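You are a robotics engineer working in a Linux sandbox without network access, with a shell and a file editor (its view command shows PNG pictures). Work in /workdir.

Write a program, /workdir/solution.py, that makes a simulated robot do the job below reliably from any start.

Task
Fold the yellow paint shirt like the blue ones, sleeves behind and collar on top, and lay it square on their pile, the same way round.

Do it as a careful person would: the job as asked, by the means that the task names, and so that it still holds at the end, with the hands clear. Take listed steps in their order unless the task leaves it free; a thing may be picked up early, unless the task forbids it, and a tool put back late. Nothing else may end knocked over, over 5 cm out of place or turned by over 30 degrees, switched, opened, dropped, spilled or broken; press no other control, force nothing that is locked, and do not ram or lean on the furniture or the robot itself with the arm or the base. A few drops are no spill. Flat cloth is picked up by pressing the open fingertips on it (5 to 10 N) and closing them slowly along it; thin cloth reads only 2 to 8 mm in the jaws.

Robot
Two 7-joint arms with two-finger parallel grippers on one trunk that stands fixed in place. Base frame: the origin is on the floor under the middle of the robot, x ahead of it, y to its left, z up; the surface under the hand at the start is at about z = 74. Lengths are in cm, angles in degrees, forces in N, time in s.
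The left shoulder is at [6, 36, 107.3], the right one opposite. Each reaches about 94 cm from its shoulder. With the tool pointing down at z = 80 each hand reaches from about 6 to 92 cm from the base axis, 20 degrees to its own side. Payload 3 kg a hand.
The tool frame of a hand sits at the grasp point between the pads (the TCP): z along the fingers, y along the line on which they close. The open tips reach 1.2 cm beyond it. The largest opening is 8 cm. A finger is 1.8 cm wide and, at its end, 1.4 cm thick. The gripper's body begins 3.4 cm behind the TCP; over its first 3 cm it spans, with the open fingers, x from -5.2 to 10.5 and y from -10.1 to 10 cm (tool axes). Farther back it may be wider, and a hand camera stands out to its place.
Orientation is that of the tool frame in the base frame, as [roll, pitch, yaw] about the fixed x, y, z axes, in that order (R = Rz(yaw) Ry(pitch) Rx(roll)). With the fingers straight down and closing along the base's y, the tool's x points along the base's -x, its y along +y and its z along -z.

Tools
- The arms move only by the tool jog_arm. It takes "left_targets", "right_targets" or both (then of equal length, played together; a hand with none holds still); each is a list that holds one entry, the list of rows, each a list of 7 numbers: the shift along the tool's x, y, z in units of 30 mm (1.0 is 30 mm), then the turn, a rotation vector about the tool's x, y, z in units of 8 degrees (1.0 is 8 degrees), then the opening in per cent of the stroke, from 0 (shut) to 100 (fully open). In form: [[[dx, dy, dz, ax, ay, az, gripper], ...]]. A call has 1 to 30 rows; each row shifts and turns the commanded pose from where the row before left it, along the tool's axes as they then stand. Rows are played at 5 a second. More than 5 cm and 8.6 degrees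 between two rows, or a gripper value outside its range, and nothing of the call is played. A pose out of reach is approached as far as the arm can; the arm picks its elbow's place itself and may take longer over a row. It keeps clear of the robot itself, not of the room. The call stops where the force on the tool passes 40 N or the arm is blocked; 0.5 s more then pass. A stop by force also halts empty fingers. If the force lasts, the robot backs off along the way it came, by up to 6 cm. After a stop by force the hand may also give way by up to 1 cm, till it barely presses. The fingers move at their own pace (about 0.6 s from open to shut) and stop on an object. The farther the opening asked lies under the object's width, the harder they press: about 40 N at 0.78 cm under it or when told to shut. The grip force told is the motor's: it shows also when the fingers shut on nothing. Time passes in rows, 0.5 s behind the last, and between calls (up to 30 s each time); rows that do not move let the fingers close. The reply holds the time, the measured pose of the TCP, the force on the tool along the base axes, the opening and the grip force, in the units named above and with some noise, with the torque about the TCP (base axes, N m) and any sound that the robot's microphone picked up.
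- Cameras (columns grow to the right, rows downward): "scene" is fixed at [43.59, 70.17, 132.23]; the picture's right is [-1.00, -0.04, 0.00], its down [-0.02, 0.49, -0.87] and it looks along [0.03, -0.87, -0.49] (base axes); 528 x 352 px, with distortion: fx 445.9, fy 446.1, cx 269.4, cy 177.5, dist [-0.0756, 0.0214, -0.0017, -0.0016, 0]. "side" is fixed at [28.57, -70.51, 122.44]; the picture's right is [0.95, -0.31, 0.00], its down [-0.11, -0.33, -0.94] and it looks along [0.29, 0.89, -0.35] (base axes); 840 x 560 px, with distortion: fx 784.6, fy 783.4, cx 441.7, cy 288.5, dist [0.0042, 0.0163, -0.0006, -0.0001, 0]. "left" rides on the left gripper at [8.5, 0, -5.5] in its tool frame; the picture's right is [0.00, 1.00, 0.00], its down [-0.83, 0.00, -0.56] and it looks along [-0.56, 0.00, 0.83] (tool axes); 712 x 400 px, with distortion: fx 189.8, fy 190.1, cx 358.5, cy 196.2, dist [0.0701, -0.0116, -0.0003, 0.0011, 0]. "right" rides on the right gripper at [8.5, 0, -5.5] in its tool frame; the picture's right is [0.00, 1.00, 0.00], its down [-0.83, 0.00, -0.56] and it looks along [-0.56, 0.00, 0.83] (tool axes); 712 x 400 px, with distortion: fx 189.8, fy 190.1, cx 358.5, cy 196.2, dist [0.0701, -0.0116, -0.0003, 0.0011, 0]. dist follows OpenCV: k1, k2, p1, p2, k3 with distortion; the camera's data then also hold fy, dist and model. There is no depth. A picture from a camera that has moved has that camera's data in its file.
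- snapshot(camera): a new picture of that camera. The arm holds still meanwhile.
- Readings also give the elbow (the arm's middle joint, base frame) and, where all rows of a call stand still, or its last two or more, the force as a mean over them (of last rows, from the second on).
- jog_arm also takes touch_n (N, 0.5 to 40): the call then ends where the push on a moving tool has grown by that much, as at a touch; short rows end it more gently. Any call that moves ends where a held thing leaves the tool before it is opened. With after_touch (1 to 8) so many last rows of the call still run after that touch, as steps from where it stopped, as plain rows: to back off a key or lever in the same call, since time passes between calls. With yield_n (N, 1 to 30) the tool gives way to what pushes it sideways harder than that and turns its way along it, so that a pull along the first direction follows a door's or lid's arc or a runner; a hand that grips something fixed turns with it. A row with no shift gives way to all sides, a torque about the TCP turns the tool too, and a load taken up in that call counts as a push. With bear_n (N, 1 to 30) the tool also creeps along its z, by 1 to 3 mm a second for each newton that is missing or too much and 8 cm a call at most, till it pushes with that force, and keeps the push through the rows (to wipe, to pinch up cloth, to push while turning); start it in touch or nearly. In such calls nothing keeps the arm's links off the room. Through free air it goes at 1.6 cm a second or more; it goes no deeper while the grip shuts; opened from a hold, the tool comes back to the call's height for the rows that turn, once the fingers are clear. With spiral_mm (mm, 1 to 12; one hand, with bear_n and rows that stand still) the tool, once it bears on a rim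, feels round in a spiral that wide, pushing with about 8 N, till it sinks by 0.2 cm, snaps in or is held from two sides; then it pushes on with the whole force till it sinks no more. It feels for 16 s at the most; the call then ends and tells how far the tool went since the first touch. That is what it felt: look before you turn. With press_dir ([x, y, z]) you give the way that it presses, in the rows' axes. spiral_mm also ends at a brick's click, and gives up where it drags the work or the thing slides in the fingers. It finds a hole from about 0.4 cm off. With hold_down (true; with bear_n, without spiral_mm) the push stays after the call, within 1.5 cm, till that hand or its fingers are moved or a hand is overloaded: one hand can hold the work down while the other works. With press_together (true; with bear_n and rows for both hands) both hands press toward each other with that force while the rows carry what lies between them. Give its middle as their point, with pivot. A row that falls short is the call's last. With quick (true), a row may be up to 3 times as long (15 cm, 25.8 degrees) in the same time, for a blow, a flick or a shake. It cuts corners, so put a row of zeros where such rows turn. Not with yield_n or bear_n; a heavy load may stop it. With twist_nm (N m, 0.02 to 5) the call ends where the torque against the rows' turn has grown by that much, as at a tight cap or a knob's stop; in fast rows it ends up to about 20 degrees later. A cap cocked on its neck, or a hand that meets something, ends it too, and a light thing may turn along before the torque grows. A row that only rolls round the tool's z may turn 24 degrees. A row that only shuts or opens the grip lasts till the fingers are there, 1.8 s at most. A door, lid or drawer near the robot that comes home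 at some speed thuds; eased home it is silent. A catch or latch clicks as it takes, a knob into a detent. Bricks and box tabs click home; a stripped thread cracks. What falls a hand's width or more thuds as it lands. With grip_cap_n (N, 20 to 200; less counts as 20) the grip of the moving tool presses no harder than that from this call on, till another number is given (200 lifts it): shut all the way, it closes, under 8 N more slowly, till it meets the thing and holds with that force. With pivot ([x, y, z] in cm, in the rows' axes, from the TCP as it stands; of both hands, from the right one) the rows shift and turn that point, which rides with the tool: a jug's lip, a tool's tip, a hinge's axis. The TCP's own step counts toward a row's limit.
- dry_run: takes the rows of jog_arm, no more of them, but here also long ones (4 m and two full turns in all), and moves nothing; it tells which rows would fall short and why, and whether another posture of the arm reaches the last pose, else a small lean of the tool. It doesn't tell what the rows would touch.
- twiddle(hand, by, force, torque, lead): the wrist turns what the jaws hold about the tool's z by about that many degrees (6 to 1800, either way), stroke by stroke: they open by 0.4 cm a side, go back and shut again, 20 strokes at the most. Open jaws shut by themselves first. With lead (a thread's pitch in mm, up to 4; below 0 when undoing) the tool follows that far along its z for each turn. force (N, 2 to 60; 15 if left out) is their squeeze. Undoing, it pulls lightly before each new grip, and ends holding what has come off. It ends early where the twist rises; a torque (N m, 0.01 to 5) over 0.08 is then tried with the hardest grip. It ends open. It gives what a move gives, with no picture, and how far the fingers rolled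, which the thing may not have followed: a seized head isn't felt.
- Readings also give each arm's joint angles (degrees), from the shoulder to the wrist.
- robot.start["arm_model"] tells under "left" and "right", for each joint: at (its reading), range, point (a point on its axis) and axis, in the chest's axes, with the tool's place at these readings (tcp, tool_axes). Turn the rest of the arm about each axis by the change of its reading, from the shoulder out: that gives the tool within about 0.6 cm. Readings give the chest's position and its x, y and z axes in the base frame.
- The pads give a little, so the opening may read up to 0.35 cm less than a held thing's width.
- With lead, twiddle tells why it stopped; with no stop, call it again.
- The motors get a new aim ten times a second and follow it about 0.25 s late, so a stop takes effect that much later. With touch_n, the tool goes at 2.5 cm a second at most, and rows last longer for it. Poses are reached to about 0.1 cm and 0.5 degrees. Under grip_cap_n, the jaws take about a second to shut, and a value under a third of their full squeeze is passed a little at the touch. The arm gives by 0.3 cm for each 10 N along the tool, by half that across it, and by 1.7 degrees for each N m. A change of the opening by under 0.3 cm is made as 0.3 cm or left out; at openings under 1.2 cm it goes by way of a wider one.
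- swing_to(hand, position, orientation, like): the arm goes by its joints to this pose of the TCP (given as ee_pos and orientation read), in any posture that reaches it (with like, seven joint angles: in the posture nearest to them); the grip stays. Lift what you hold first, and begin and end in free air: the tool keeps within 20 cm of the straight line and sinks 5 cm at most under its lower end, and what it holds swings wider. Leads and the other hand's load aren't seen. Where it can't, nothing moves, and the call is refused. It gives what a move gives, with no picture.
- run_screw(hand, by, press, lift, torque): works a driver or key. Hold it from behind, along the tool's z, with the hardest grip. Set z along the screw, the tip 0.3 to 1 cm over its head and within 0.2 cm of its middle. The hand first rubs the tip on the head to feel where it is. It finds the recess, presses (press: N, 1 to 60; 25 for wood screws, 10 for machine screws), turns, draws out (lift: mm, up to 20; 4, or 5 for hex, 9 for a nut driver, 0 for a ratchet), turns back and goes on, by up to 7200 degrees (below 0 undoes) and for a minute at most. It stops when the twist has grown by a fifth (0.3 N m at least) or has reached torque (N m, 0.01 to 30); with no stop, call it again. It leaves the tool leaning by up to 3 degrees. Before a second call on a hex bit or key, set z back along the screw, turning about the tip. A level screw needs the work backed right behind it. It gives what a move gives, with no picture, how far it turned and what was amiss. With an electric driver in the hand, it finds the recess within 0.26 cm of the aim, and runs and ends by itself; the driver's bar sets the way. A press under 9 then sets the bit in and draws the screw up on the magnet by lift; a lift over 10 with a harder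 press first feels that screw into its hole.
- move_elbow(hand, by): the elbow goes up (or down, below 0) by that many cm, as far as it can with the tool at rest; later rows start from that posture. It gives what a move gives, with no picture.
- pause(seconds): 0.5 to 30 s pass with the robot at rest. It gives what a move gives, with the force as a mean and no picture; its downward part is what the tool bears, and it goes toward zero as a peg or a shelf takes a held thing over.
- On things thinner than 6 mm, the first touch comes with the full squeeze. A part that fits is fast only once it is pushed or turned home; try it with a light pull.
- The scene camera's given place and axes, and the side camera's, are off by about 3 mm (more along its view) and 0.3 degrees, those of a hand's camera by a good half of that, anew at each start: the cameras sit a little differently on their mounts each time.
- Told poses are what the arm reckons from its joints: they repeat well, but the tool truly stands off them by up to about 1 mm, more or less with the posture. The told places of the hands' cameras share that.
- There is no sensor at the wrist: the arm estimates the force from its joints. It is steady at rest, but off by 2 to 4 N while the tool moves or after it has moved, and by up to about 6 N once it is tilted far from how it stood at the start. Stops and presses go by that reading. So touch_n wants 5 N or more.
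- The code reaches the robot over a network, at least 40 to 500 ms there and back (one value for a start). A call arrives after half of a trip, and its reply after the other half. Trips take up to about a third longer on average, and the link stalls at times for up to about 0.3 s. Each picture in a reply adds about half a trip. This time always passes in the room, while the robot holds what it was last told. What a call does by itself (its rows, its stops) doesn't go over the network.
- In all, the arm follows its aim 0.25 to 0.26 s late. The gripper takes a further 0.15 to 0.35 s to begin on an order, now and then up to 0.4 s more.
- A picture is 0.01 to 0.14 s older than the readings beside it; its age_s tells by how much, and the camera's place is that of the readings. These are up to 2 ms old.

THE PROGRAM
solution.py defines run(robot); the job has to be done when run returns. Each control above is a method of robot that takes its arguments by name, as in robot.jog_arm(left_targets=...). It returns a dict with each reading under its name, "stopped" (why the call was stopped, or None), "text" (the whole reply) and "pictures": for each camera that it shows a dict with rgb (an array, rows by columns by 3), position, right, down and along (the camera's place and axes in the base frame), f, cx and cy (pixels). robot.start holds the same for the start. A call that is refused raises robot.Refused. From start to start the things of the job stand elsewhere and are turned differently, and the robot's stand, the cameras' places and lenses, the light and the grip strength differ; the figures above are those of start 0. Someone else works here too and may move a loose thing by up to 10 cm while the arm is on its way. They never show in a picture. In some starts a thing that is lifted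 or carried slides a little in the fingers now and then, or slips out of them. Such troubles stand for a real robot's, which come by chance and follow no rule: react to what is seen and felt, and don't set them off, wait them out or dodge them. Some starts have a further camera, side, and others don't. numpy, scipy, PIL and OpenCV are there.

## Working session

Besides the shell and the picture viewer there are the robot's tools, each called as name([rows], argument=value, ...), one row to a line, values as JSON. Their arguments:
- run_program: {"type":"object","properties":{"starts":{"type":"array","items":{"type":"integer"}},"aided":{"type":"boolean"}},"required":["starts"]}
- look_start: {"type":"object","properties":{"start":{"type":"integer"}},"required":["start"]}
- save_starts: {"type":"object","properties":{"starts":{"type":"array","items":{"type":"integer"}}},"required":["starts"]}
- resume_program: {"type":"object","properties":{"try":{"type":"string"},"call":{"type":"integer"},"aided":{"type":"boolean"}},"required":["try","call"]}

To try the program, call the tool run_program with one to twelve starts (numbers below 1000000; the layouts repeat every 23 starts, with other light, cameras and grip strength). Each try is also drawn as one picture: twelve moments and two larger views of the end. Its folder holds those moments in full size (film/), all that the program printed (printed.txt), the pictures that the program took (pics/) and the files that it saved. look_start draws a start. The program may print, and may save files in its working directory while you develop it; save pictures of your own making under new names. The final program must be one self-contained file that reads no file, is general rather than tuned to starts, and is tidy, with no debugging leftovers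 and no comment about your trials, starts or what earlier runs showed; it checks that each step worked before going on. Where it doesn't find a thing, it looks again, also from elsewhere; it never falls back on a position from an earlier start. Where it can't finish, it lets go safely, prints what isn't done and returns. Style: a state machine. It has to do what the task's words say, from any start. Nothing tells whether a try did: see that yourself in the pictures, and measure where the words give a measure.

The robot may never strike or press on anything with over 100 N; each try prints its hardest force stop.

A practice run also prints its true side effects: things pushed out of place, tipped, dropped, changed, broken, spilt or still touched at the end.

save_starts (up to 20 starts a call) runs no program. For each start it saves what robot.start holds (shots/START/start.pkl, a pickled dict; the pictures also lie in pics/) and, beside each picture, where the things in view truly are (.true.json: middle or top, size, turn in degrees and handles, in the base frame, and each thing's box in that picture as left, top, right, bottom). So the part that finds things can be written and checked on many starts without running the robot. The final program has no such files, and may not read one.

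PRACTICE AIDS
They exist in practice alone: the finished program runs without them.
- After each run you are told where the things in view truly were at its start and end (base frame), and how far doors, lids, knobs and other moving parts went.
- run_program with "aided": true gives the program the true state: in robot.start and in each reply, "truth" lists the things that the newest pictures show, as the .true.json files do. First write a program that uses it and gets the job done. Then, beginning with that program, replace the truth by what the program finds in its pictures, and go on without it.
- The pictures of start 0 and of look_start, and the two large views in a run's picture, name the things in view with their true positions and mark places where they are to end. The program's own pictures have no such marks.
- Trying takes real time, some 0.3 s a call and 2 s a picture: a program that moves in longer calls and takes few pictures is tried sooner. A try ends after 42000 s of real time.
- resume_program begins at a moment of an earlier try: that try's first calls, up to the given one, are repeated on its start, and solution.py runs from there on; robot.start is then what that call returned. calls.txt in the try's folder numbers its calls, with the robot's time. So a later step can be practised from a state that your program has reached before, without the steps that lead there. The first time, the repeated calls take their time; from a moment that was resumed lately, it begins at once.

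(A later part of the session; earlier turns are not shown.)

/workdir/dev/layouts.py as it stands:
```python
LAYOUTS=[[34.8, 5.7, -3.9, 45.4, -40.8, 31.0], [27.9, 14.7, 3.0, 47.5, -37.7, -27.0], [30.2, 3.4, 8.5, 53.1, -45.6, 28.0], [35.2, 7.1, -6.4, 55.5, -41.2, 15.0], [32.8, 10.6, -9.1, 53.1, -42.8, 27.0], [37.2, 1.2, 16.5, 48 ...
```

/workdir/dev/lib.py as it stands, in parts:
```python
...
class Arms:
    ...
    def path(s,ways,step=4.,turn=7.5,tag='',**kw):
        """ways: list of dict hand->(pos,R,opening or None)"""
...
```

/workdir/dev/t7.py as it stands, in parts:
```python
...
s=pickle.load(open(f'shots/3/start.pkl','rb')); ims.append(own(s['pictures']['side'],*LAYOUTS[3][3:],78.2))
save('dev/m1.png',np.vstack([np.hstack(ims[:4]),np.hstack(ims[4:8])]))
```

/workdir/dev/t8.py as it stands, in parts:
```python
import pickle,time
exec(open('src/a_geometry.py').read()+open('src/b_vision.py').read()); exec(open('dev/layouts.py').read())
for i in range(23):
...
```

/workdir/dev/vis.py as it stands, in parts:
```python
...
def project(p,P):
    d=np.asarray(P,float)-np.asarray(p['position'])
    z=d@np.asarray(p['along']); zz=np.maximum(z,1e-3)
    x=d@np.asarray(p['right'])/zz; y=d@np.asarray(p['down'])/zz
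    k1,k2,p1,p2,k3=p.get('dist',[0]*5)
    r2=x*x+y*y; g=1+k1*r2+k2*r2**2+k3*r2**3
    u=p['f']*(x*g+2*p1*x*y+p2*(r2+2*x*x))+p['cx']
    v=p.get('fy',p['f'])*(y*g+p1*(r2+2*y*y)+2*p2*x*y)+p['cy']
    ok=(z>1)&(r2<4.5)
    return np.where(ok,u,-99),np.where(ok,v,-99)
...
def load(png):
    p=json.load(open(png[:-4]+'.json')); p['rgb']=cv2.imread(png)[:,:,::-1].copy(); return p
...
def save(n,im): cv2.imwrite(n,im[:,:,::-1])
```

run_program(starts=[3,6,19], aided=true)

```text
start 3: the program ran to its end; ended at 79 s after 36 calls; force stops 0; side effects: none; picture: runs/011_start3/film.png
truly, at the start (base frame, cm): yellow paint shirt middle [58.2, 4.5, 74.2], its own corners (two of the hem, then the upper outer ends) [[37.1, 23.6, 74.2], [33.3, -9.5, 74.2], [66.8, -21.9, 74.3], [72.4, 28.2, 74.3]], the middle of its top edge [78.4, 2.2, 74.2], 100% lying open; folded blue paint shirt middle [55.5, -41.2, 77.1], turned -75.0 degrees; folded blue paint shirt middle [56.5, -39.9, 75.0], turned -78.0 degrees
truly, at the end (base frame, cm): yellow paint shirt middle [54.7, -40.4, 79.6], its own corners (two of the hem, then the upper outer ends) [[62.4, -33.6, 78.5], [63.2, -43.0, 79.4], [59.9, -38.3, 79.6], [61.9, -39.4, 79.3]], the middle of its top edge [66.0, -39.0, 78.4], 29% lying open; folded blue paint shirt middle [55.5, -41.2, 77.1], turned -75.0 degrees; folded blue paint shirt middle [56.5, -39.9, 75.0], turned -78.0 degrees
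32.3  | l [50.6, 32.2, 103.9] Fz0.6 g5.18 | r [52.4, -1.8, 104.0] Fz-0.2 g5.15
  [12] T centre=[52.4, 16.7, 74.7] corners=[[29.3, 24.0, 74.9], [30.0, 5.5, 74.9], [73.5, 11.2, 75.2], [70.8, 26.4, 75.3]] top_z=76.6 own_corners=[[29.5, 18.4, 74.2], [29.5, 11.0, 74.2], [61.2, 23.7, 74.1], [64.7, 12.1, 75.1]] neck=[72.4, 16.6, 74.2]
strip 43.2 by 19.0 cm at (50.8, 16.4) at 4.0 degrees, fill 0.97, print 103 cm2 at [6.9, -0.0]
  [14] 35.7  | l [49.8, 23.3, 81.0] Fz1.4 g5.18 | r [51.0, 9.4, 81.2] Fz2.4 g5.15
  [15] T centre=[52.4, 16.7, 74.7] corners=[[29.3, 24.0, 74.9], [30.0, 5.5, 74.9], [73.5, 11.2, 75.2], [70.8, 26.4, 75.3]] top_z=76.6 own_corners=[[29.5, 18.4, 74.2], [29.5, 11.0, 74.2], [61.2, 23.7, 74.1], [64.7, 12.1, 75.1]] neck=[72.4, 16.6, 74.2]
  [17] 38.3  | l [50.0, 23.3, 76.6] Fz0.0 g5.18 | r [50.9, 9.5, 76.5] Fz0.7 g5.15
  [18] 39.9 bear_n=8  | l [50.0, 23.2, 75.8] Fz7.1 g5.16 | r [51.0, 9.7, 75.8] Fz5.8 g5.15
  [19] 52.5 bear_n=8  | l [50.0, 23.1, 75.8] Fz8.2 g0.66 | r [51.0, 9.8, 75.8] Fz8.5 g0.63
  [20] 55.4  | l [49.9, 23.4, 100.8] Fz-0.6 g0.64 | r [51.0, 9.4, 100.6] Fz-0.6 g0.6
  [21] 60.2  | l [55.6, -33.8, 102.2] Fz-0.4 g0.63 | r [59.4, -47.3, 102.2] Fz0.7 g0.49
  [22] T centre=[58.5, -40.0, 92.4] corners=[[54.2, -31.5, 83.0], [56.4, -50.0, 82.1], [65.7, -46.0, 88.2], [61.6, -30.2, 83.9]] top_z=103.0 own_corners=[[56.5, -36.1, 82.3], [57.4, -45.0, 81.5], [57.2, -39.2, 86.9], [58.7, -41.3, 85.6]] neck=[61.4, -40.1, 81.5]
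pile (55.5, -40.9) at 15.0 degrees 0.6882482671707625
  [25] 66.7  | l [44.2, -36.6, 81.1] Fz1.8 g0.63 | r [47.8, -50.1, 81.0] Fz1.7 g0.49
  [26] T centre=[54.7, -40.5, 79.6] corners=[[43.7, -34.6, 80.9], [48.7, -52.0, 79.6], [68.7, -43.7, 80.6], [60.6, -27.2, 79.3]] top_z=82.4 own_corners=[[62.3, -33.7, 78.7], [63.2, -43.0, 79.5], [59.8, -38.4, 79.7], [61.9, -39.4, 79.4]] neck=[66.0, -39.1, 78.7]
  [30] 73.8  | l [44.2, -36.6, 81.0] Fz0.4 g2.84 | r [47.8, -50.1, 81.0] Fz1.4 g2.79
  [31] 75.7  | l [43.5, -34.7, 87.2] Fz0.5 g2.84 | r [48.2, -52.2, 87.2] Fz-0.3 g2.79
  [32] 77.6  | l [44.6, -19.0, 104.1] Fz0.5 g8.0 | r [56.2, -55.3, 104.2] Fz-0.9 g8.0
  [33] T centre=[54.7, -40.4, 79.6] corners=[[43.3, -34.7, 80.9], [48.3, -51.9, 79.7], [68.8, -43.5, 80.3], [60.6, -27.1, 79.0]] top_z=82.4 own_corners=[[62.4, -33.6, 78.5], [63.2, -43.0, 79.4], [59.9, -38.3, 79.6], [61.9, -39.4, 79.3]] neck=[66.0, -39.0, 78.4]
packet 22.1 by 22.2 cm at (55.1, -40.4) at 19.0 degrees, fill 0.95, print 85 cm2 at [-3.5, -0.4] [-0.30295454  0.57954462]

start 6: the program ran to its end; ended at 85 s after 36 calls; force stops 0; side effects: none; picture: runs/011_start6/film.png
truly, at the start (base frame, cm): yellow paint shirt middle [49.6, 0.6, 74.2], its own corners (two of the hem, then the upper outer ends) [[27.0, 18.0, 74.2], [26.0, -15.3, 74.2], [60.3, -25.0, 74.3], [61.9, 25.5, 74.3]], the middle of its top edge [69.9, 0.0, 74.2], 100% lying open; folded blue paint shirt middle [43.7, -43.1, 77.1], turned -94.0 degrees; folded blue paint shirt middle [44.6, -43.2, 75.0], turned -97.0 degrees
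truly, at the end (base frame, cm): yellow paint shirt middle [42.6, -43.0, 79.4], its own corners (two of the hem, then the upper outer ends) [[50.2, -40.0, 79.4], [51.6, -46.1, 78.9], [48.4, -42.5, 78.8], [48.1, -45.7, 80.0]], the middle of its top edge [53.8, -44.4, 78.3], 30% lying open; folded blue paint shirt middle [43.6, -43.1, 77.1], turned -94.0 degrees; folded blue paint shirt middle [44.6, -43.2, 75.0], turned -97.0 degrees
 l [50.7, 32.1, 104.0] Fz-0.2 g5.16 | r [52.5, -1.9, 103.9] Fz1.0 g5.28
  [12] T centre=[52.6, 16.4, 74.6] corners=[[29.3, 23.8, 74.7], [30.1, 6.1, 75.1], [72.4, 8.5, 74.7], [70.8, 26.9, 74.8]] top_z=76.1 own_corners=[[29.4, 18.0, 74.2], [30.0, 12.7, 74.1], [62.6, 22.8, 74.1], [64.6, 11.9, 74.5]] neck=[72.5, 17.6, 74.2]
strip 43.2 by 19.3 cm at (51.0, 16.2) at 4.0 degrees, fill 0.99, print 110 cm2 at [7.0, -0.2]
  [14] 43.5  | l [50.2, 23.2, 81.0] Fz-0.6 g5.16 | r [51.1, 9.1, 81.0] Fz1.4 g5.28
  [15] T centre=[52.6, 16.4, 74.6] corners=[[29.3, 23.8, 74.7], [30.1, 6.1, 75.1], [72.4, 8.5, 74.7], [70.8, 26.9, 74.8]] top_z=76.1 own_corners=[[29.4, 18.0, 74.2], [30.0, 12.7, 74.1], [62.6, 22.8, 74.1], [64.6, 11.9, 74.5]] neck=[72.5, 17.6, 74.2]
  [17] 46.1  | l [50.1, 23.2, 76.6] Fz-1.4 g5.16 | r [51.1, 9.2, 76.6] Fz-1.0 g5.19
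  [18] 47.7 bear_n=8  | l [50.1, 23.0, 75.8] Fz9.1 g5.16 | r [51.1, 9.5, 75.9] Fz6.3 g5.19
  [19] 55.6 bear_n=8  | l [50.2, 22.9, 75.9] Fz8.2 g0.78 | r [51.1, 9.6, 75.8] Fz8.1 g0.72
  [20] 58.6  | l [50.2, 23.2, 100.7] Fz-0.5 g0.75 | r [51.2, 9.2, 100.7] Fz-1.0 g0.69
  [21] 64.0  | l [46.3, -35.6, 102.1] Fz-3.0 g0.72 | r [44.8, -49.6, 102.3] Fz1.2 g0.66
  [22] T centre=[46.8, -42.9, 92.4] corners=[[41.5, -49.4, 82.2], [49.8, -54.7, 84.1], [52.1, -33.6, 83.6], [46.3, -33.4, 102.2]] top_z=103.0 own_corners=[[46.4, -39.0, 82.4], [44.7, -44.5, 81.9], [45.6, -41.6, 85.5], [46.4, -45.0, 86.8]] neck=[49.3, -43.9, 81.7]
pile (43.8, -42.8) at -2.5 degrees 0.6606805293005671
  [25] 71.7  | l [34.0, -35.4, 81.0] Fz-0.3 g0.72 | r [33.6, -49.4, 81.1] Fz2.3 g0.63
  [26] T centre=[42.5, -43.0, 79.5] corners=[[32.6, -50.6, 80.0], [51.2, -55.0, 78.1], [52.8, -32.9, 78.9], [33.9, -33.2, 81.2]] top_z=81.8 own_corners=[[50.1, -40.0, 79.5], [51.6, -46.1, 79.0], [48.3, -42.5, 78.8], [47.9, -45.8, 80.0]] neck=[53.7, -44.5, 78.3]
  [30] 79.4  | l [34.0, -35.4, 81.0] Fz-0.3 g2.82 | r [33.6, -49.4, 81.0] Fz2.3 g2.82
  [31] 81.2  | l [34.2, -33.5, 87.2] Fz-2.3 g2.82 | r [33.4, -51.5, 87.2] Fz1.8 g2.85
  [32] 83.4  | l [39.9, -18.6, 104.2] Fz-1.4 g8.01 | r [40.2, -56.7, 104.3] Fz0.8 g7.98
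  [33] T centre=[42.6, -43.0, 79.4] corners=[[32.0, -51.1, 79.2], [51.4, -54.9, 77.9], [52.9, -32.9, 78.7], [33.1, -33.4, 80.6]] top_z=81.3 own_corners=[[50.2, -40.0, 79.4], [51.6, -46.1, 78.9], [48.4, -42.5, 78.8], [48.1, -45.7, 80.0]] neck=[53.8, -44.4, 78.3]
packet 21.6 by 21.2 cm at (43.0, -42.8) at -3.0 degrees, fill 0.98, print 95 cm2 at [-3.4, -0.9] [-0.82053657  0.05130561]

start 19: the program ran to its end; ended at 80 s after 36 calls; force stops 0; side effects: none; picture: runs/011_start19/film.png
truly, at the start (base frame, cm): yellow paint shirt middle [57.3, 11.1, 74.2], its own corners (two of the hem, then the upper outer ends) [[33.4, 26.6, 74.2], [35.0, -6.7, 74.2], [70.0, -13.6, 74.3], [67.6, 36.8, 74.3]], the middle of its top edge [77.6, 12.0, 74.2], 100% lying open; folded blue paint shirt middle [52.8, -39.5, 77.1], turned -108.0 degrees; folded blue paint shirt middle [53.7, -39.3, 75.0], turned -110.0 degrees
truly, at the end (base frame, cm): yellow paint shirt middle [52.0, -38.6, 79.5], its own corners (two of the hem, then the upper outer ends) [[63.3, -37.9, 78.3], [57.6, -46.2, 80.1], [57.5, -38.7, 78.7], [57.4, -42.0, 79.7]], the middle of its top edge [62.5, -40.7, 78.4], 30% lying open; folded blue paint shirt middle [52.8, -39.5, 77.1], turned -108.0 degrees; folded blue paint shirt middle [53.7, -39.3, 75.0], turned -110.0 degrees
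0.1  | l [50.7, 32.0, 104.0] Fz0.0 g5.15 | r [52.4, -1.9, 104.1] Fz0.3 g5.3
  [12] T centre=[52.8, 16.3, 74.6] corners=[[29.5, 24.5, 74.9], [30.5, 5.7, 74.4], [72.3, 8.2, 74.5], [70.9, 26.4, 74.4]] top_z=76.3 own_corners=[[29.5, 18.9, 74.2], [30.3, 11.6, 74.2], [63.3, 22.0, 74.1], [64.4, 11.4, 74.6]] neck=[72.5, 18.3, 74.2]
strip 43.1 by 19.2 cm at (51.2, 16.3) at 2.0 degrees, fill 1.00, print 100 cm2 at [7.1, 0.3]
  [14] 42.2  | l [50.6, 23.4, 81.0] Fz-0.3 g5.15 | r [51.1, 9.4, 81.1] Fz0.7 g5.3
  [15] T centre=[52.8, 16.3, 74.6] corners=[[29.5, 24.5, 74.9], [30.5, 5.7, 74.4], [72.3, 8.2, 74.5], [70.9, 26.4, 74.4]] top_z=76.3 own_corners=[[29.5, 18.9, 74.2], [30.3, 11.6, 74.2], [63.3, 22.0, 74.1], [64.4, 11.4, 74.6]] neck=[72.5, 18.3, 74.2]
  [17] 43.8  | l [50.6, 23.3, 76.6] Fz-0.2 g5.15 | r [51.1, 9.3, 76.5] Fz-0.4 g4.99
  [18] 45.6 bear_n=8  | l [50.6, 23.1, 75.8] Fz5.8 g5.15 | r [51.2, 9.5, 75.8] Fz4.6 g5.19
  [19] 58.0 bear_n=8  | l [50.8, 23.0, 75.8] Fz8.9 g0.7 | r [51.2, 9.6, 75.8] Fz8.6 g0.64
  [20] 60.7  | l [50.6, 23.3, 100.7] Fz-2.6 g0.68 | r [51.1, 9.2, 100.6] Fz0.0 g0.62
  [21] 65.2  | l [56.9, -33.7, 102.0] Fz-1.7 g0.64 | r [52.8, -47.0, 102.4] Fz0.1 g0.51
  [22] T centre=[56.0, -40.5, 92.6] corners=[[49.5, -47.1, 83.0], [59.0, -49.7, 83.4], [64.5, -34.7, 84.7], [56.3, -32.0, 87.3]] top_z=103.2 own_corners=[[55.9, -36.5, 81.2], [53.6, -44.9, 82.0], [55.4, -37.9, 86.9], [56.0, -42.5, 86.9]] neck=[57.6, -39.1, 82.3]
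pile (53.0, -39.2) at -17.8 degrees 0.6742364917776038
  [25] 70.7  | l [45.7, -29.4, 81.0] Fz0.3 g0.62 | r [41.5, -42.8, 81.0] Fz1.9 g0.51
  [26] T centre=[52.0, -38.6, 79.5] corners=[[40.9, -45.3, 80.0], [59.1, -50.3, 80.0], [64.2, -30.6, 78.6], [46.8, -27.4, 79.3]] top_z=82.0 own_corners=[[63.2, -38.0, 78.4], [57.4, -46.2, 80.2], [57.5, -38.7, 78.7], [57.3, -42.0, 79.7]] neck=[62.4, -40.8, 78.6]
  [30] 76.6  | l [45.7, -29.4, 81.0] Fz0.6 g2.82 | r [41.4, -42.8, 81.0] Fz0.4 g2.79
  [31] 77.9  | l [46.2, -27.6, 87.2] Fz-0.8 g2.82 | r [40.7, -44.8, 87.1] Fz0.5 g2.79
  [32] 79.7  | l [55.6, -14.8, 104.2] Fz-1.0 g7.94 | r [45.9, -51.7, 104.4] Fz-0.1 g8.01
  [33] T centre=[52.0, -38.6, 79.5] corners=[[39.9, -44.9, 79.7], [59.4, -50.2, 79.9], [64.2, -30.6, 78.4], [45.9, -27.4, 79.5]] top_z=81.6 own_corners=[[63.3, -37.9, 78.3], [57.6, -46.2, 80.1], [57.5, -38.7, 78.7], [57.4, -42.0, 79.7]] neck=[62.5, -40.7, 78.4]
packet 21.6 by 22.5 cm at (52.5, -38.4) at -20.3 degrees, fill 0.96, print 89 cm2 at [-3.5, -0.2] [-0.7687802   0.64844195]
```

```bash
cd /workdir; ls runs; for d in runs/01[1-3]*; do echo == $d; cut -c1-300 $d/printed.txt; done
```

```text
003_start0
004_start0
005_start0
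006_start0
007_start0
008_start0
009_start0
010_start0
011_start19
011_start3
011_start6
== runs/011_start19
shirt (34.1, 9.7) at 2.8 degrees 0.9885322078697191 pile (52.9, -39.7) at -18.0 degrees 0.9155150753768844
  [1] 5.7  | l [73.2, 20.7, 81.0] Fz1.4 g4.0 | r [35.7, 18.9, 81.1] Fz1.4 g4.0
  [2] T centre=[57.3, 11.1, 74.2] corners=[[33.4, 26.6, 74.2], [35.0, -6.7, 74.2], [70.0, -13.6, 74.3], [67.6, 36.8, 74.3]] top_z=74.9 own_corners=[[33.4, 26.6, 74.2], [35.0, -6.7, 74.2], [70.0, -13.6, 74.3], [67.6, 36.8, 74.3]] neck=[77.6, 12.0, 74.2]
  [4] 7.0  | l [73.1, 20.7, 76.1] Fz0.8 g4.0 | r [35.6, 18.8, 76.0] Fz0.4 g4.0
  [5] 8.3 bear_n=7  | l [73.1, 20.7, 75.5] Fz3.1 g4.0 | r [35.7, 18.9, 75.5] Fz8.8 g3.98
  [6] 16.3 bear_n=7  | l [73.2, 20.6, 75.5] Fz9.3 g0.35 | r [35.7, 18.8, 75.5] Fz5.9 g0.33
  [7] 20.4  | l [68.3, 27.9, 110.6] Fz-1.4 g0.35 | r [30.9, 26.0, 110.9] Fz1.6 g0.33
  [8] 26.2  | l [70.2, -10.0, 77.6] Fz0.5 g0.35 | r [32.9, -11.8, 77.5] Fz1.2 g0.33
  [9] 30.4  | l [68.4, 24.8, 76.6] Fz0.2 g0.35 | r [31.0, 22.8, 76.5] Fz0.8 g0.33
  [10] 35.9  | l [68.4, 24.8, 76.6] Fz-0.9 g2.35 | r [31.1, 22.8, 76.5] Fz1.1 g2.44
  [11] 40.1  | l [50.7, 32.0, 104.0] Fz0.0 g5.15 | r [52.4, -1.9, 104.1] Fz0.3 g5.3
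  [12] T centre=[52.8, 16.3, 74.6] corners=[[29.5, 24.5, 74.9], [30.5, 5.7, 74.4], [72.3, 8.2, 74.5], [70.9, 26.4, 74.4]] top_z=76.3 own_corners=[[29.5, 18.9, 74.2], [30.3, 11.6, 74.2], [63.3, 22.0, 74.1], [64.4, 11.4, 74.6]] neck=[72.5, 18.3, 74.2]
strip 43.1 by 19.2 cm at (51.2, 16.3) at 2.0 degrees, fill 1.00, print 100 cm2 at [7.1, 0.3]
  [14] 42.2  | l [50.6, 23.4, 81.0] Fz-0.3 g5.15 | r [51.1, 9.4, 81.1] Fz0.7 g5.3
  [15] T centre=[52.8, 16.3, 74.6] corners=[[29.5, 24.5, 74.9], [30.5, 5.7, 74.4], [72.3, 8.2, 74.5], [70.9, 26.4, 74.4]] top_z=76.3 own_corners=[[29.5, 18.9, 74.2], [30.3, 11.6, 74.2], [63.3, 22.0, 74.1], [64.4, 11.4, 74.6]] neck=[72.5, 18.3, 74.2]
  [17] 43.8  | l [50.6, 23.3, 76.6] Fz-0.2 g5.15 | r [51.1, 9.3, 76.5] Fz-0.4 g4.99
  [18] 45.6 bear_n=8  | l [50.6, 23.1, 75.8] Fz5.8 g5.15 | r [51.2, 9.5, 75.8] Fz4.6 g5.19
  [19] 58.0 bear_n=8  | l [50.8, 23.0, 75.8] Fz8.9 g0.7 | r [51.2, 9.6, 75.8] Fz8.6 g0.64
  [20] 60.7  | l [50.6, 23.3, 100.7] Fz-2.6 g0.68 | r [51.1, 9.2, 100.6] Fz0.0 g0.62
  [21] 65.2  | l [56.9, -33.7, 102.0] Fz-1.7 g0.64 | r [52.8, -47.0, 102.4] Fz0.1 g0.51
  [22] T centre=[56.0, -40.5, 92.6] corners=[[49.5, -47.1, 83.0], [59.0, -49.7, 83.4], [64.5, -34.7, 84.7], [56.3, -32.0, 87.3]] top_z=103.2 own_corners=[[55.9, -36.5, 81.2], [53.6, -44.9, 82.0], [55.4, -37.9, 86.9], [56.0, -42.5, 86.9]] neck=[57.6, -39.1, 82.3]
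pile (53.0, -39.2) at -17.8 degrees 0.6742364917776038
  [25] 70.7  | l [45.7, -29.4, 81.0] Fz0.3 g0.62 | r [41.5, -42.8, 81.0] Fz1.9 g0.51
  [26] T centre=[52.0, -38.6, 79.5] corners=[[40.9, -45.3, 80.0], [59.1, -50.3, 80.0], [64.2, -30.6, 78.6], [46.8, -27.4, 79.3]] top_z=82.0 own_corners=[[63.2, -38.0, 78.4], [57.4, -46.2, 80.2], [57.5, -38.7, 78.7], [57.3, -42.0, 79.7]] neck=[62.4, -40.8, 78.6]
  [30] 76.6  | l [45.7, -29.4, 81.0] Fz0.6 g2.82 | r [41.4, -42.8, 81.0] Fz0.4 g2.79
  [31] 77.9  | l [46.2, -27.6, 87.2] Fz-0.8 g2.82 | r [40.7, -44.8, 87.1] Fz0.5 g2.79
  [32] 79.7  | l [55.6, -14.8, 104.2] Fz-1.0 g7.94 | r [45.9, -51.7, 104.4] Fz-0.1 g8.01
  [33] T centre=[52.0, -38.6, 79.5] corners=[[39.9, -44.9, 79.7], [59.4, -50.2, 79.9], [64.2, -30.6, 78.4], [45.9, -27.4, 79.5]] top_z=81.6 own_corners=[[63.3, -37.9, 78.3], [57.6, -46.2, 80.1], [57.5, -38.7, 78.7], [57.4, -42.0, 79.7]] neck=[62.5, -40.7, 78.4]
packet 21.6 by 22.5 cm at (52.5, -38.4) at -20.3 degrees, fill 0.96, print 89 cm2 at [-3.5, -0.2] [-0.7687802   0.64844195]
== runs/011_start3
shirt (35.2, 7.3) at -6.4 degrees 0.9826620323042322 pile (55.5, -41.1) at 14.4 degrees 0.893953634085213
  [1] 6.2  | l [75.5, 11.8, 81.1] Fz0.1 g4.0 | r [38.2, 16.1, 81.0] Fz1.3 g4.0
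  [2] T centre=[58.2, 4.5, 74.2] corners=[[33.3, -9.5, 74.2], [66.8, -21.9, 74.3], [72.4, 28.2, 74.3], [37.1, 23.6, 74.2]] top_z=74.8 own_corners=[[37.1, 23.6, 74.2], [33.3, -9.5, 74.2], [66.8, -21.9, 74.3], [72.4, 28.2, 74.3]] neck=[78.4, 2.2, 74.2]
  [4] 8.1  | l [75.4, 11.9, 76.1] Fz2.5 g4.0 | r [38.2, 16.1, 76.1] Fz0.6 g4.0
  [5] 9.6 bear_n=7  | l [75.5, 11.9, 75.5] Fz2.4 g4.0 | r [38.2, 16.1, 75.5] Fz4.5 g4.0
  [6] 11.8 bear_n=7  | l [75.5, 11.9, 75.5] Fz8.0 g0.32 | r [38.2, 16.1, 75.5] Fz6.5 g0.34
  [7] 16.6  | l [68.4, 27.9, 110.8] Fz-1.5 g0.31 | r [30.7, 25.8, 110.7] Fz-0.3 g0.33
  [8] 22.7  | l [70.1, -9.9, 77.4] Fz0.5 g0.31 | r [32.8, -11.9, 77.7] Fz0.8 g0.33
  [9] 27.2  | l [68.4, 24.8, 76.7] Fz0.8 g0.31 | r [30.9, 22.8, 76.6] Fz0.1 g0.33
  [10] 28.6  | l [68.5, 24.9, 76.7] Fz0.4 g2.41 | r [30.9, 22.8, 76.6] Fz0.2 g2.43
  [11] 32.3  | l [50.6, 32.2, 103.9] Fz0.6 g5.18 | r [52.4, -1.8, 104.0] Fz-0.2 g5.15
  [12] T centre=[52.4, 16.7, 74.7] corners=[[29.3, 24.0, 74.9], [30.0, 5.5, 74.9], [73.5, 11.2, 75.2], [70.8, 26.4, 75.3]] top_z=76.6 own_corners=[[29.5, 18.4, 74.2], [29.5, 11.0, 74.2], [61.2, 23.7, 74.1], [64.7, 12.1, 75.1]] neck=[72.4, 16.6, 74.2]
strip 43.2 by 19.0 cm at (50.8, 16.4) at 4.0 degrees, fill 0.97, print 103 cm2 at [6.9, -0.0]
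  [14] 35.7  | l [49.8, 23.3, 81.0] Fz1.4 g5.18 | r [51.0, 9.4, 81.2] Fz2.4 g5.15
  [15] T centre=[52.4, 16.7, 74.7] corners=[[29.3, 24.0, 74.9], [30.0, 5.5, 74.9], [73.5, 11.2, 75.2], [70.8, 26.4, 75.3]] top_z=76.6 own_corners=[[29.5, 18.4, 74.2], [29.5, 11.0, 74.2], [61.2, 23.7, 74.1], [64.7, 12.1, 75.1]] neck=[72.4, 16.6, 74.2]
  [17] 38.3  | l [50.0, 23.3, 76.6] Fz0.0 g5.18 | r [50.9, 9.5, 76.5] Fz0.7 g5.15
  [18] 39.9 bear_n=8  | l [50.0, 23.2, 75.8] Fz7.1 g5.16 | r [51.0, 9.7, 75.8] Fz5.8 g5.15
  [19] 52.5 bear_n=8  | l [50.0, 23.1, 75.8] Fz8.2 g0.66 | r [51.0, 9.8, 75.8] Fz8.5 g0.63
  [20] 55.4  | l [49.9, 23.4, 100.8] Fz-0.6 g0.64 | r [51.0, 9.4, 100.6] Fz-0.6 g0.6
  [21] 60.2  | l [55.6, -33.8, 102.2] Fz-0.4 g0.63 | r [59.4, -47.3, 102.2] Fz0.7 g0.49
  [22] T centre=[58.5, -40.0, 92.4] corners=[[54.2, -31.5, 83.0], [56.4, -50.0, 82.1], [65.7, -46.0, 88.2], [61.6, -30.2, 83.9]] top_z=103.0 own_corners=[[56.5, -36.1, 82.3], [57.4, -45.0, 81.5], [57.2, -39.2, 86.9], [58.7, -41.3, 85.6]] neck=[61.4, -40.1, 81.5]
pile (55.5, -40.9) at 15.0 degrees 0.6882482671707625
  [25] 66.7  | l [44.2, -36.6, 81.1] Fz1.8 g0.63 | r [47.8, -50.1, 81.0] Fz1.7 g0.49
  [26] T centre=[54.7, -40.5, 79.6] corners=[[43.7, -34.6, 80.9], [48.7, -52.0, 79.6], [68.7, -43.7, 80.6], [60.6, -27.2, 79.3]] top_z=82.4 own_corners=[[62.3, -33.7, 78.7], [63.2, -43.0, 79.5], [59.8, -38.4, 79.7], [61.9, -39.4, 79.4]] neck=[66.0, -39.1, 78.7]
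  [30] 73.8  | l [44.2, -36.6, 81.0] Fz0.4 g2.84 | r [47.8, -50.1, 81.0] Fz1.4 g2.79
  [31] 75.7  | l [43.5, -34.7, 87.2] Fz0.5 g2.84 | r [48.2, -52.2, 87.2] Fz-0.3 g2.79
  [32] 77.6  | l [44.6, -19.0, 104.1] Fz0.5 g8.0 | r [56.2, -55.3, 104.2] Fz-0.9 g8.0
  [33] T centre=[54.7, -40.4, 79.6] corners=[[43.3, -34.7, 80.9], [48.3, -51.9, 79.7], [68.8, -43.5, 80.3], [60.6, -27.1, 79.0]] top_z=82.4 own_corners=[[62.4, -33.6, 78.5], [63.2, -43.0, 79.4], [59.9, -38.3, 79.6], [61.9, -39.4, 79.3]] neck=[66.0, -39.0, 78.4]
packet 22.1 by 22.2 cm at (55.1, -40.4) at 19.0 degrees, fill 0.95, print 85 cm2 at [-3.5, -0.4] [-0.30295454  0.57954462]
== runs/011_start6
shirt (26.4, 1.5) at -1.7 degrees 0.9751315789473685 pile (43.7, -42.4) at -6.1 degrees 0.2761006289308176
  [1] 6.1  | l [66.2, 9.4, 81.0] Fz1.1 g3.96 | r [28.7, 10.6, 81.0] Fz1.3 g3.99
  [2] T centre=[49.6, 0.6, 74.2] corners=[[26.0, -15.3, 74.2], [60.3, -25.0, 74.3], [61.9, 25.5, 74.3], [27.0, 18.0, 74.2]] top_z=74.8 own_corners=[[27.0, 18.0, 74.2], [26.0, -15.3, 74.2], [60.3, -25.0, 74.3], [61.9, 25.5, 74.3]] neck=[69.9, 0.0, 74.2]
  [4] 8.3  | l [66.1, 9.4, 76.0] Fz1.0 g3.96 | r [28.7, 10.5, 76.1] Fz2.9 g3.99
  [5] 9.9 bear_n=7  | l [66.2, 9.5, 75.5] Fz4.2 g3.96 | r [28.7, 10.5, 75.7] Fz1.8 g3.99
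  [6] 18.9 bear_n=7  | l [66.2, 9.4, 75.5] Fz7.4 g0.36 | r [28.7, 10.6, 75.5] Fz7.7 g0.39
  [7] 23.9  | l [68.1, 28.0, 110.7] Fz-1.1 g0.36 | r [30.8, 26.0, 110.6] Fz1.4 g0.39
  [8] 29.9  | l [70.2, -9.9, 77.4] Fz-0.9 g0.36 | r [32.6, -12.0, 77.7] Fz3.7 g0.39
  [9] 34.5  | l [68.3, 24.8, 76.6] Fz0.2 g0.36 | r [31.0, 22.8, 76.5] Fz1.0 g0.39
  [10] 35.9  | l [68.3, 24.8, 76.6] Fz0.5 g2.37 | r [31.0, 22.8, 76.5] Fz0.9 g2.4
  [11] 40.4  | l [50.7, 32.1, 104.0] Fz-0.2 g5.16 | r [52.5, -1.9, 103.9] Fz1.0 g5.28
  [12] T centre=[52.6, 16.4, 74.6] corners=[[29.3, 23.8, 74.7], [30.1, 6.1, 75.1], [72.4, 8.5, 74.7], [70.8, 26.9, 74.8]] top_z=76.1 own_corners=[[29.4, 18.0, 74.2], [30.0, 12.7, 74.1], [62.6, 22.8, 74.1], [64.6, 11.9, 74.5]] neck=[72.5, 17.6, 74.2]
strip 43.2 by 19.3 cm at (51.0, 16.2) at 4.0 degrees, fill 0.99, print 110 cm2 at [7.0, -0.2]
  [14] 43.5  | l [50.2, 23.2, 81.0] Fz-0.6 g5.16 | r [51.1, 9.1, 81.0] Fz1.4 g5.28
  [15] T centre=[52.6, 16.4, 74.6] corners=[[29.3, 23.8, 74.7], [30.1, 6.1, 75.1], [72.4, 8.5, 74.7], [70.8, 26.9, 74.8]] top_z=76.1 own_corners=[[29.4, 18.0, 74.2], [30.0, 12.7, 74.1], [62.6, 22.8, 74.1], [64.6, 11.9, 74.5]] neck=[72.5, 17.6, 74.2]
  [17] 46.1  | l [50.1, 23.2, 76.6] Fz-1.4 g5.16 | r [51.1, 9.2, 76.6] Fz-1.0 g5.19
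  [18] 47.7 bear_n=8  | l [50.1, 23.0, 75.8] Fz9.1 g5.16 | r [51.1, 9.5, 75.9] Fz6.3 g5.19
  [19] 55.6 bear_n=8  | l [50.2, 22.9, 75.9] Fz8.2 g0.78 | r [51.1, 9.6, 75.8] Fz8.1 g0.72
  [20] 58.6  | l [50.2, 23.2, 100.7] Fz-0.5 g0.75 | r [51.2, 9.2, 100.7] Fz-1.0 g0.69
  [21] 64.0  | l [46.3, -35.6, 102.1] Fz-3.0 g0.72 | r [44.8, -49.6, 102.3] Fz1.2 g0.66
  [22] T centre=[46.8, -42.9, 92.4] corners=[[41.5, -49.4, 82.2], [49.8, -54.7, 84.1], [52.1, -33.6, 83.6], [46.3, -33.4, 102.2]] top_z=103.0 own_corners=[[46.4, -39.0, 82.4], [44.7, -44.5, 81.9], [45.6, -41.6, 85.5], [46.4, -45.0, 86.8]] neck=[49.3, -43.9, 81.7]
pile (43.8, -42.8) at -2.5 degrees 0.6606805293005671
  [25] 71.7  | l [34.0, -35.4, 81.0] Fz-0.3 g0.72 | r [33.6, -49.4, 81.1] Fz2.3 g0.63
  [26] T centre=[42.5, -43.0, 79.5] corners=[[32.6, -50.6, 80.0], [51.2, -55.0, 78.1], [52.8, -32.9, 78.9], [33.9, -33.2, 81.2]] top_z=81.8 own_corners=[[50.1, -40.0, 79.5], [51.6, -46.1, 79.0], [48.3, -42.5, 78.8], [47.9, -45.8, 80.0]] neck=[53.7, -44.5, 78.3]
  [30] 79.4  | l [34.0, -35.4, 81.0] Fz-0.3 g2.82 | r [33.6, -49.4, 81.0] Fz2.3 g2.82
  [31] 81.2  | l [34.2, -33.5, 87.2] Fz-2.3 g2.82 | r [33.4, -51.5, 87.2] Fz1.8 g2.85
  [32] 83.4  | l [39.9, -18.6, 104.2] Fz-1.4 g8.01 | r [40.2, -56.7, 104.3] Fz0.8 g7.98
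  [33] T centre=[42.6, -43.0, 79.4] corners=[[32.0, -51.1, 79.2], [51.4, -54.9, 77.9], [52.9, -32.9, 78.7], [33.1, -33.4, 80.6]] top_z=81.3 own_corners=[[50.2, -40.0, 79.4], [51.6, -46.1, 78.9], [48.4, -42.5, 78.8], [48.1, -45.7, 80.0]] neck=[53.8, -44.4, 78.3]
packet 21.6 by 21.2 cm at (43.0, -42.8) at -3.0 degrees, fill 0.98, print 95 cm2 at [-3.4, -0.9] [-0.82053657  0.05130561]
```

```bash
cd /workdir; ls runs/011_start3/pics | grep png | tr '\n' ' '; cat > dev/ends.py <<'E'
# ends.py out rows: each row = run_dir:picnames(comma):z ; rectified in the pile's frame (or strip)
import sys,glob,re; sys.path.insert(0,'dev')
from vis import *; exec(open('dev/layouts.py').read())
def own(p,x,y,a,z,h=17,S=11,box=True):
    g=h-np.arange(int(2*h*S))/S; U,V=np.meshgrid(g,g,indexing='ij'); c,s=np.cos(np.radians(a)),np.sin(np.radians(a))
    u,v=project(p,np.dstack([x+U*c-V*s,y+U*s+V*c,np.full_like(U,z)]))
    im=cv2.remap(p['rgb'],u.astype('f4'),v.astype('f4'),cv2.INTER_CUBIC)
    if box: cv2.rectangle(im,(int((h-9.45)*S),int((h-11.45)*S)),(int((h+9.45)*S),int((h+11.45)*S)),(255,0,0),1)
    return im
def crop(p,x,y,z,N=374,half=19):
    u,v=project(p,[x,y,z]); d=np.linalg.norm(np.array([x,y,z])-p['position']); r=int(p['f']*half/d)
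    return cv2.resize(cv2.getRectSubPix(p['rgb'],(2*r,2*r),(float(u),float(v))),(N,N),interpolation=cv2.INTER_CUBIC)
if __name__=='__main__':
    rows=[]
    for a in sys.argv[1:]:
        d,names=a.split(':'); d=glob.glob(f'runs/{d}')[0]; L=LAYOUTS[int(d.split('start')[-1])%23]; ims=[]
        for n in names.split(','):
            strip=n.endswith('s'); raw=n.endswith('r'); f=glob.glob(f'{d}/pics/{int(n.rstrip("sr")):03d}_*.png')[0]; p=load(f)
            if strip: im=own(p,51,16.5,3,74.8,25,374/50,False)
            elif raw or 'side' in f or 'scene' in f: im=crop(p,L[3],L[4],80)
            else: im=own(p,*L[3:],79.2)
            cv2.putText(im,d[5:]+' '+f.split('/')[-1][:-4],(4,14),0,.45,(255,255,255)); ims.append(im[:374,:374])
        rows.append(ims)
    n=max(map(len,rows)); save('dev/m1.png',np.vstack([np.hstack(r+[r[0]*0]*(n-len(r))) for r in rows]))
E
python3 dev/ends.py 011_start3:12s,33,34,35,36 011_start6:12s,33,34,35,36 011_start19:12s,33,34,35,36
```

```text
000_left.png 000_right.png 000_scene.png 000_side.png 003_left.png 004_right.png 016_left.png 017_right.png 020_left.png 021_right.png 029_left.png 030_right.png 031_side.png 034_left.png 035_right.png 036_side.png 037_scene.png 042_left.png 043_right.png 044_side.png 045_scene.png Traceback (most recent call last):
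  File "/workdir/dev/ends.py", line 18, in <module>
    strip=n.endswith('s'); raw=n.endswith('r'); f=glob.glob(f'{d}/pics/{int(n.rstrip("sr")):03d}_*.png')[0]; p=load(f)
                                                  ~~~~~~~~~~~~~~~~~~~~~~~~~~~~~~~~~~~~~~~~~~~~~~~~~~~~~~^^^
IndexError: list index out of range
```

View /workdir/dev/m1.png

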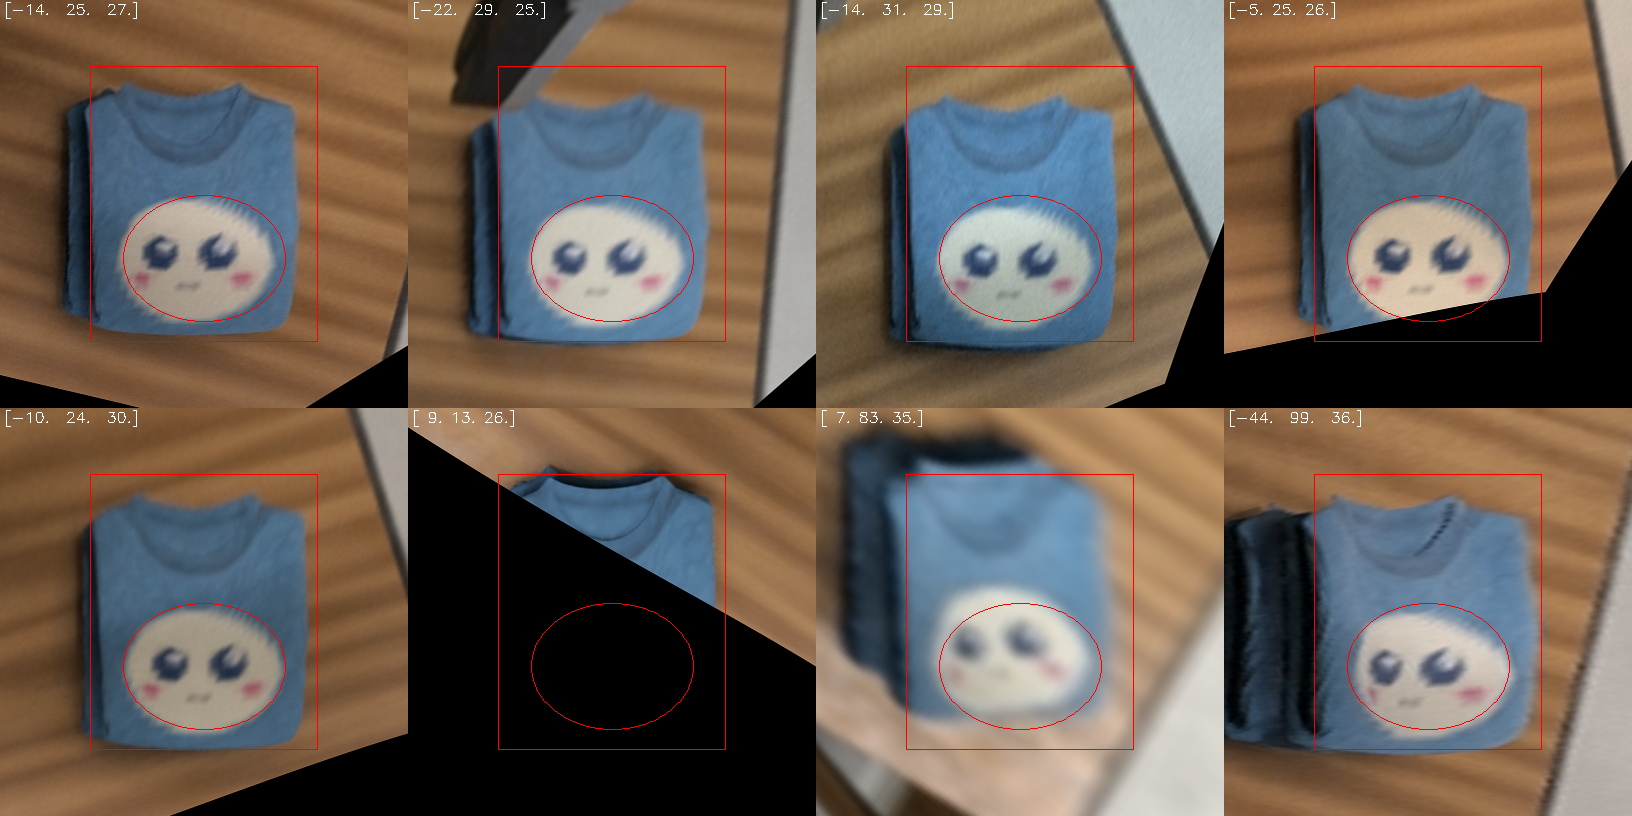

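```bash
cd /workdir; python3 - <<'E'
s=open('dev/ends.py').read()
s=s.replace("""f=glob.glob(f'{d}/pics/{int(n.rstrip("sr")):03d}_*.png')[0]; p=load(f)""","""k=int(n.rstrip('sr')); f=sorted(glob.glob(f'{d}/pics/*.png'))[k] if k<0 else glob.glob(f'{d}/pics/{k:03d}_*.png')[0]; p=load(f)""")
open('dev/ends.py','w').write(s)
E
python3 dev/ends.py 011_start3:16s,-4,-3,-2,-1 011_start6:16s,-4,-3,-2,-1 011_start19:16s,-4,-3,-2,-1
```

```text
(no output)
```

View /workdir/dev/m1.png

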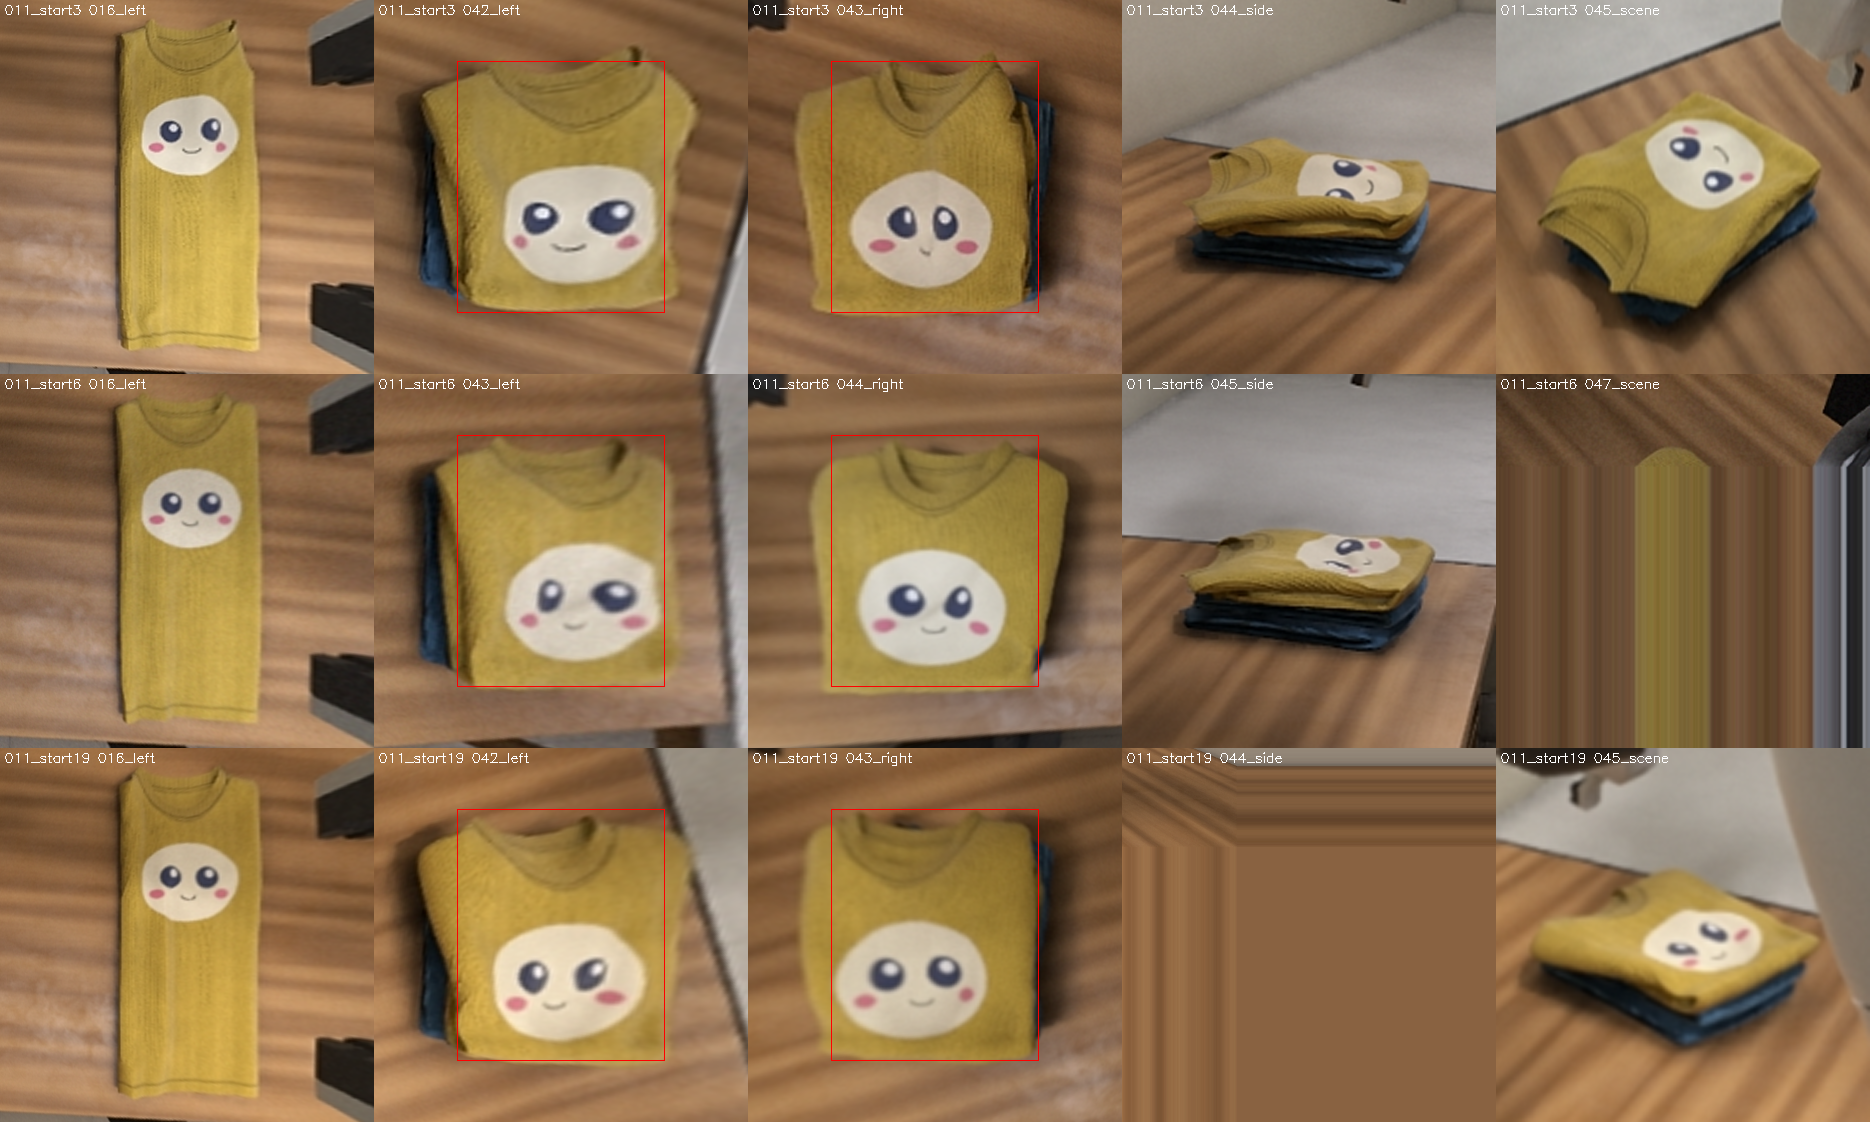

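```bash
cd /workdir; python3 - <<'E'
import cv2,glob,numpy as np
rows=[]
for d in ('3','6','19'):
    fs=sorted(glob.glob(f'runs/011_start{d}/pics/*.png'))[10:13]
    ims=[]
    for f in fs:
        im=cv2.imread(f); im=cv2.resize(im,(int(im.shape[1]*360/im.shape[0]),360),interpolation=cv2.INTER_AREA); cv2.putText(im,f[9:],(4,14),0,.5,(255,255,255)); ims.append(im)
    r=np.hstack(ims); c=np.zeros((360,1900,3),'u1'); c[:,:min(1900,r.shape[1])]=r[:,:1900]; rows.append(c)
cv2.imwrite('dev/m1.png',np.vstack(rows))
E
```

```text
(no output)
```

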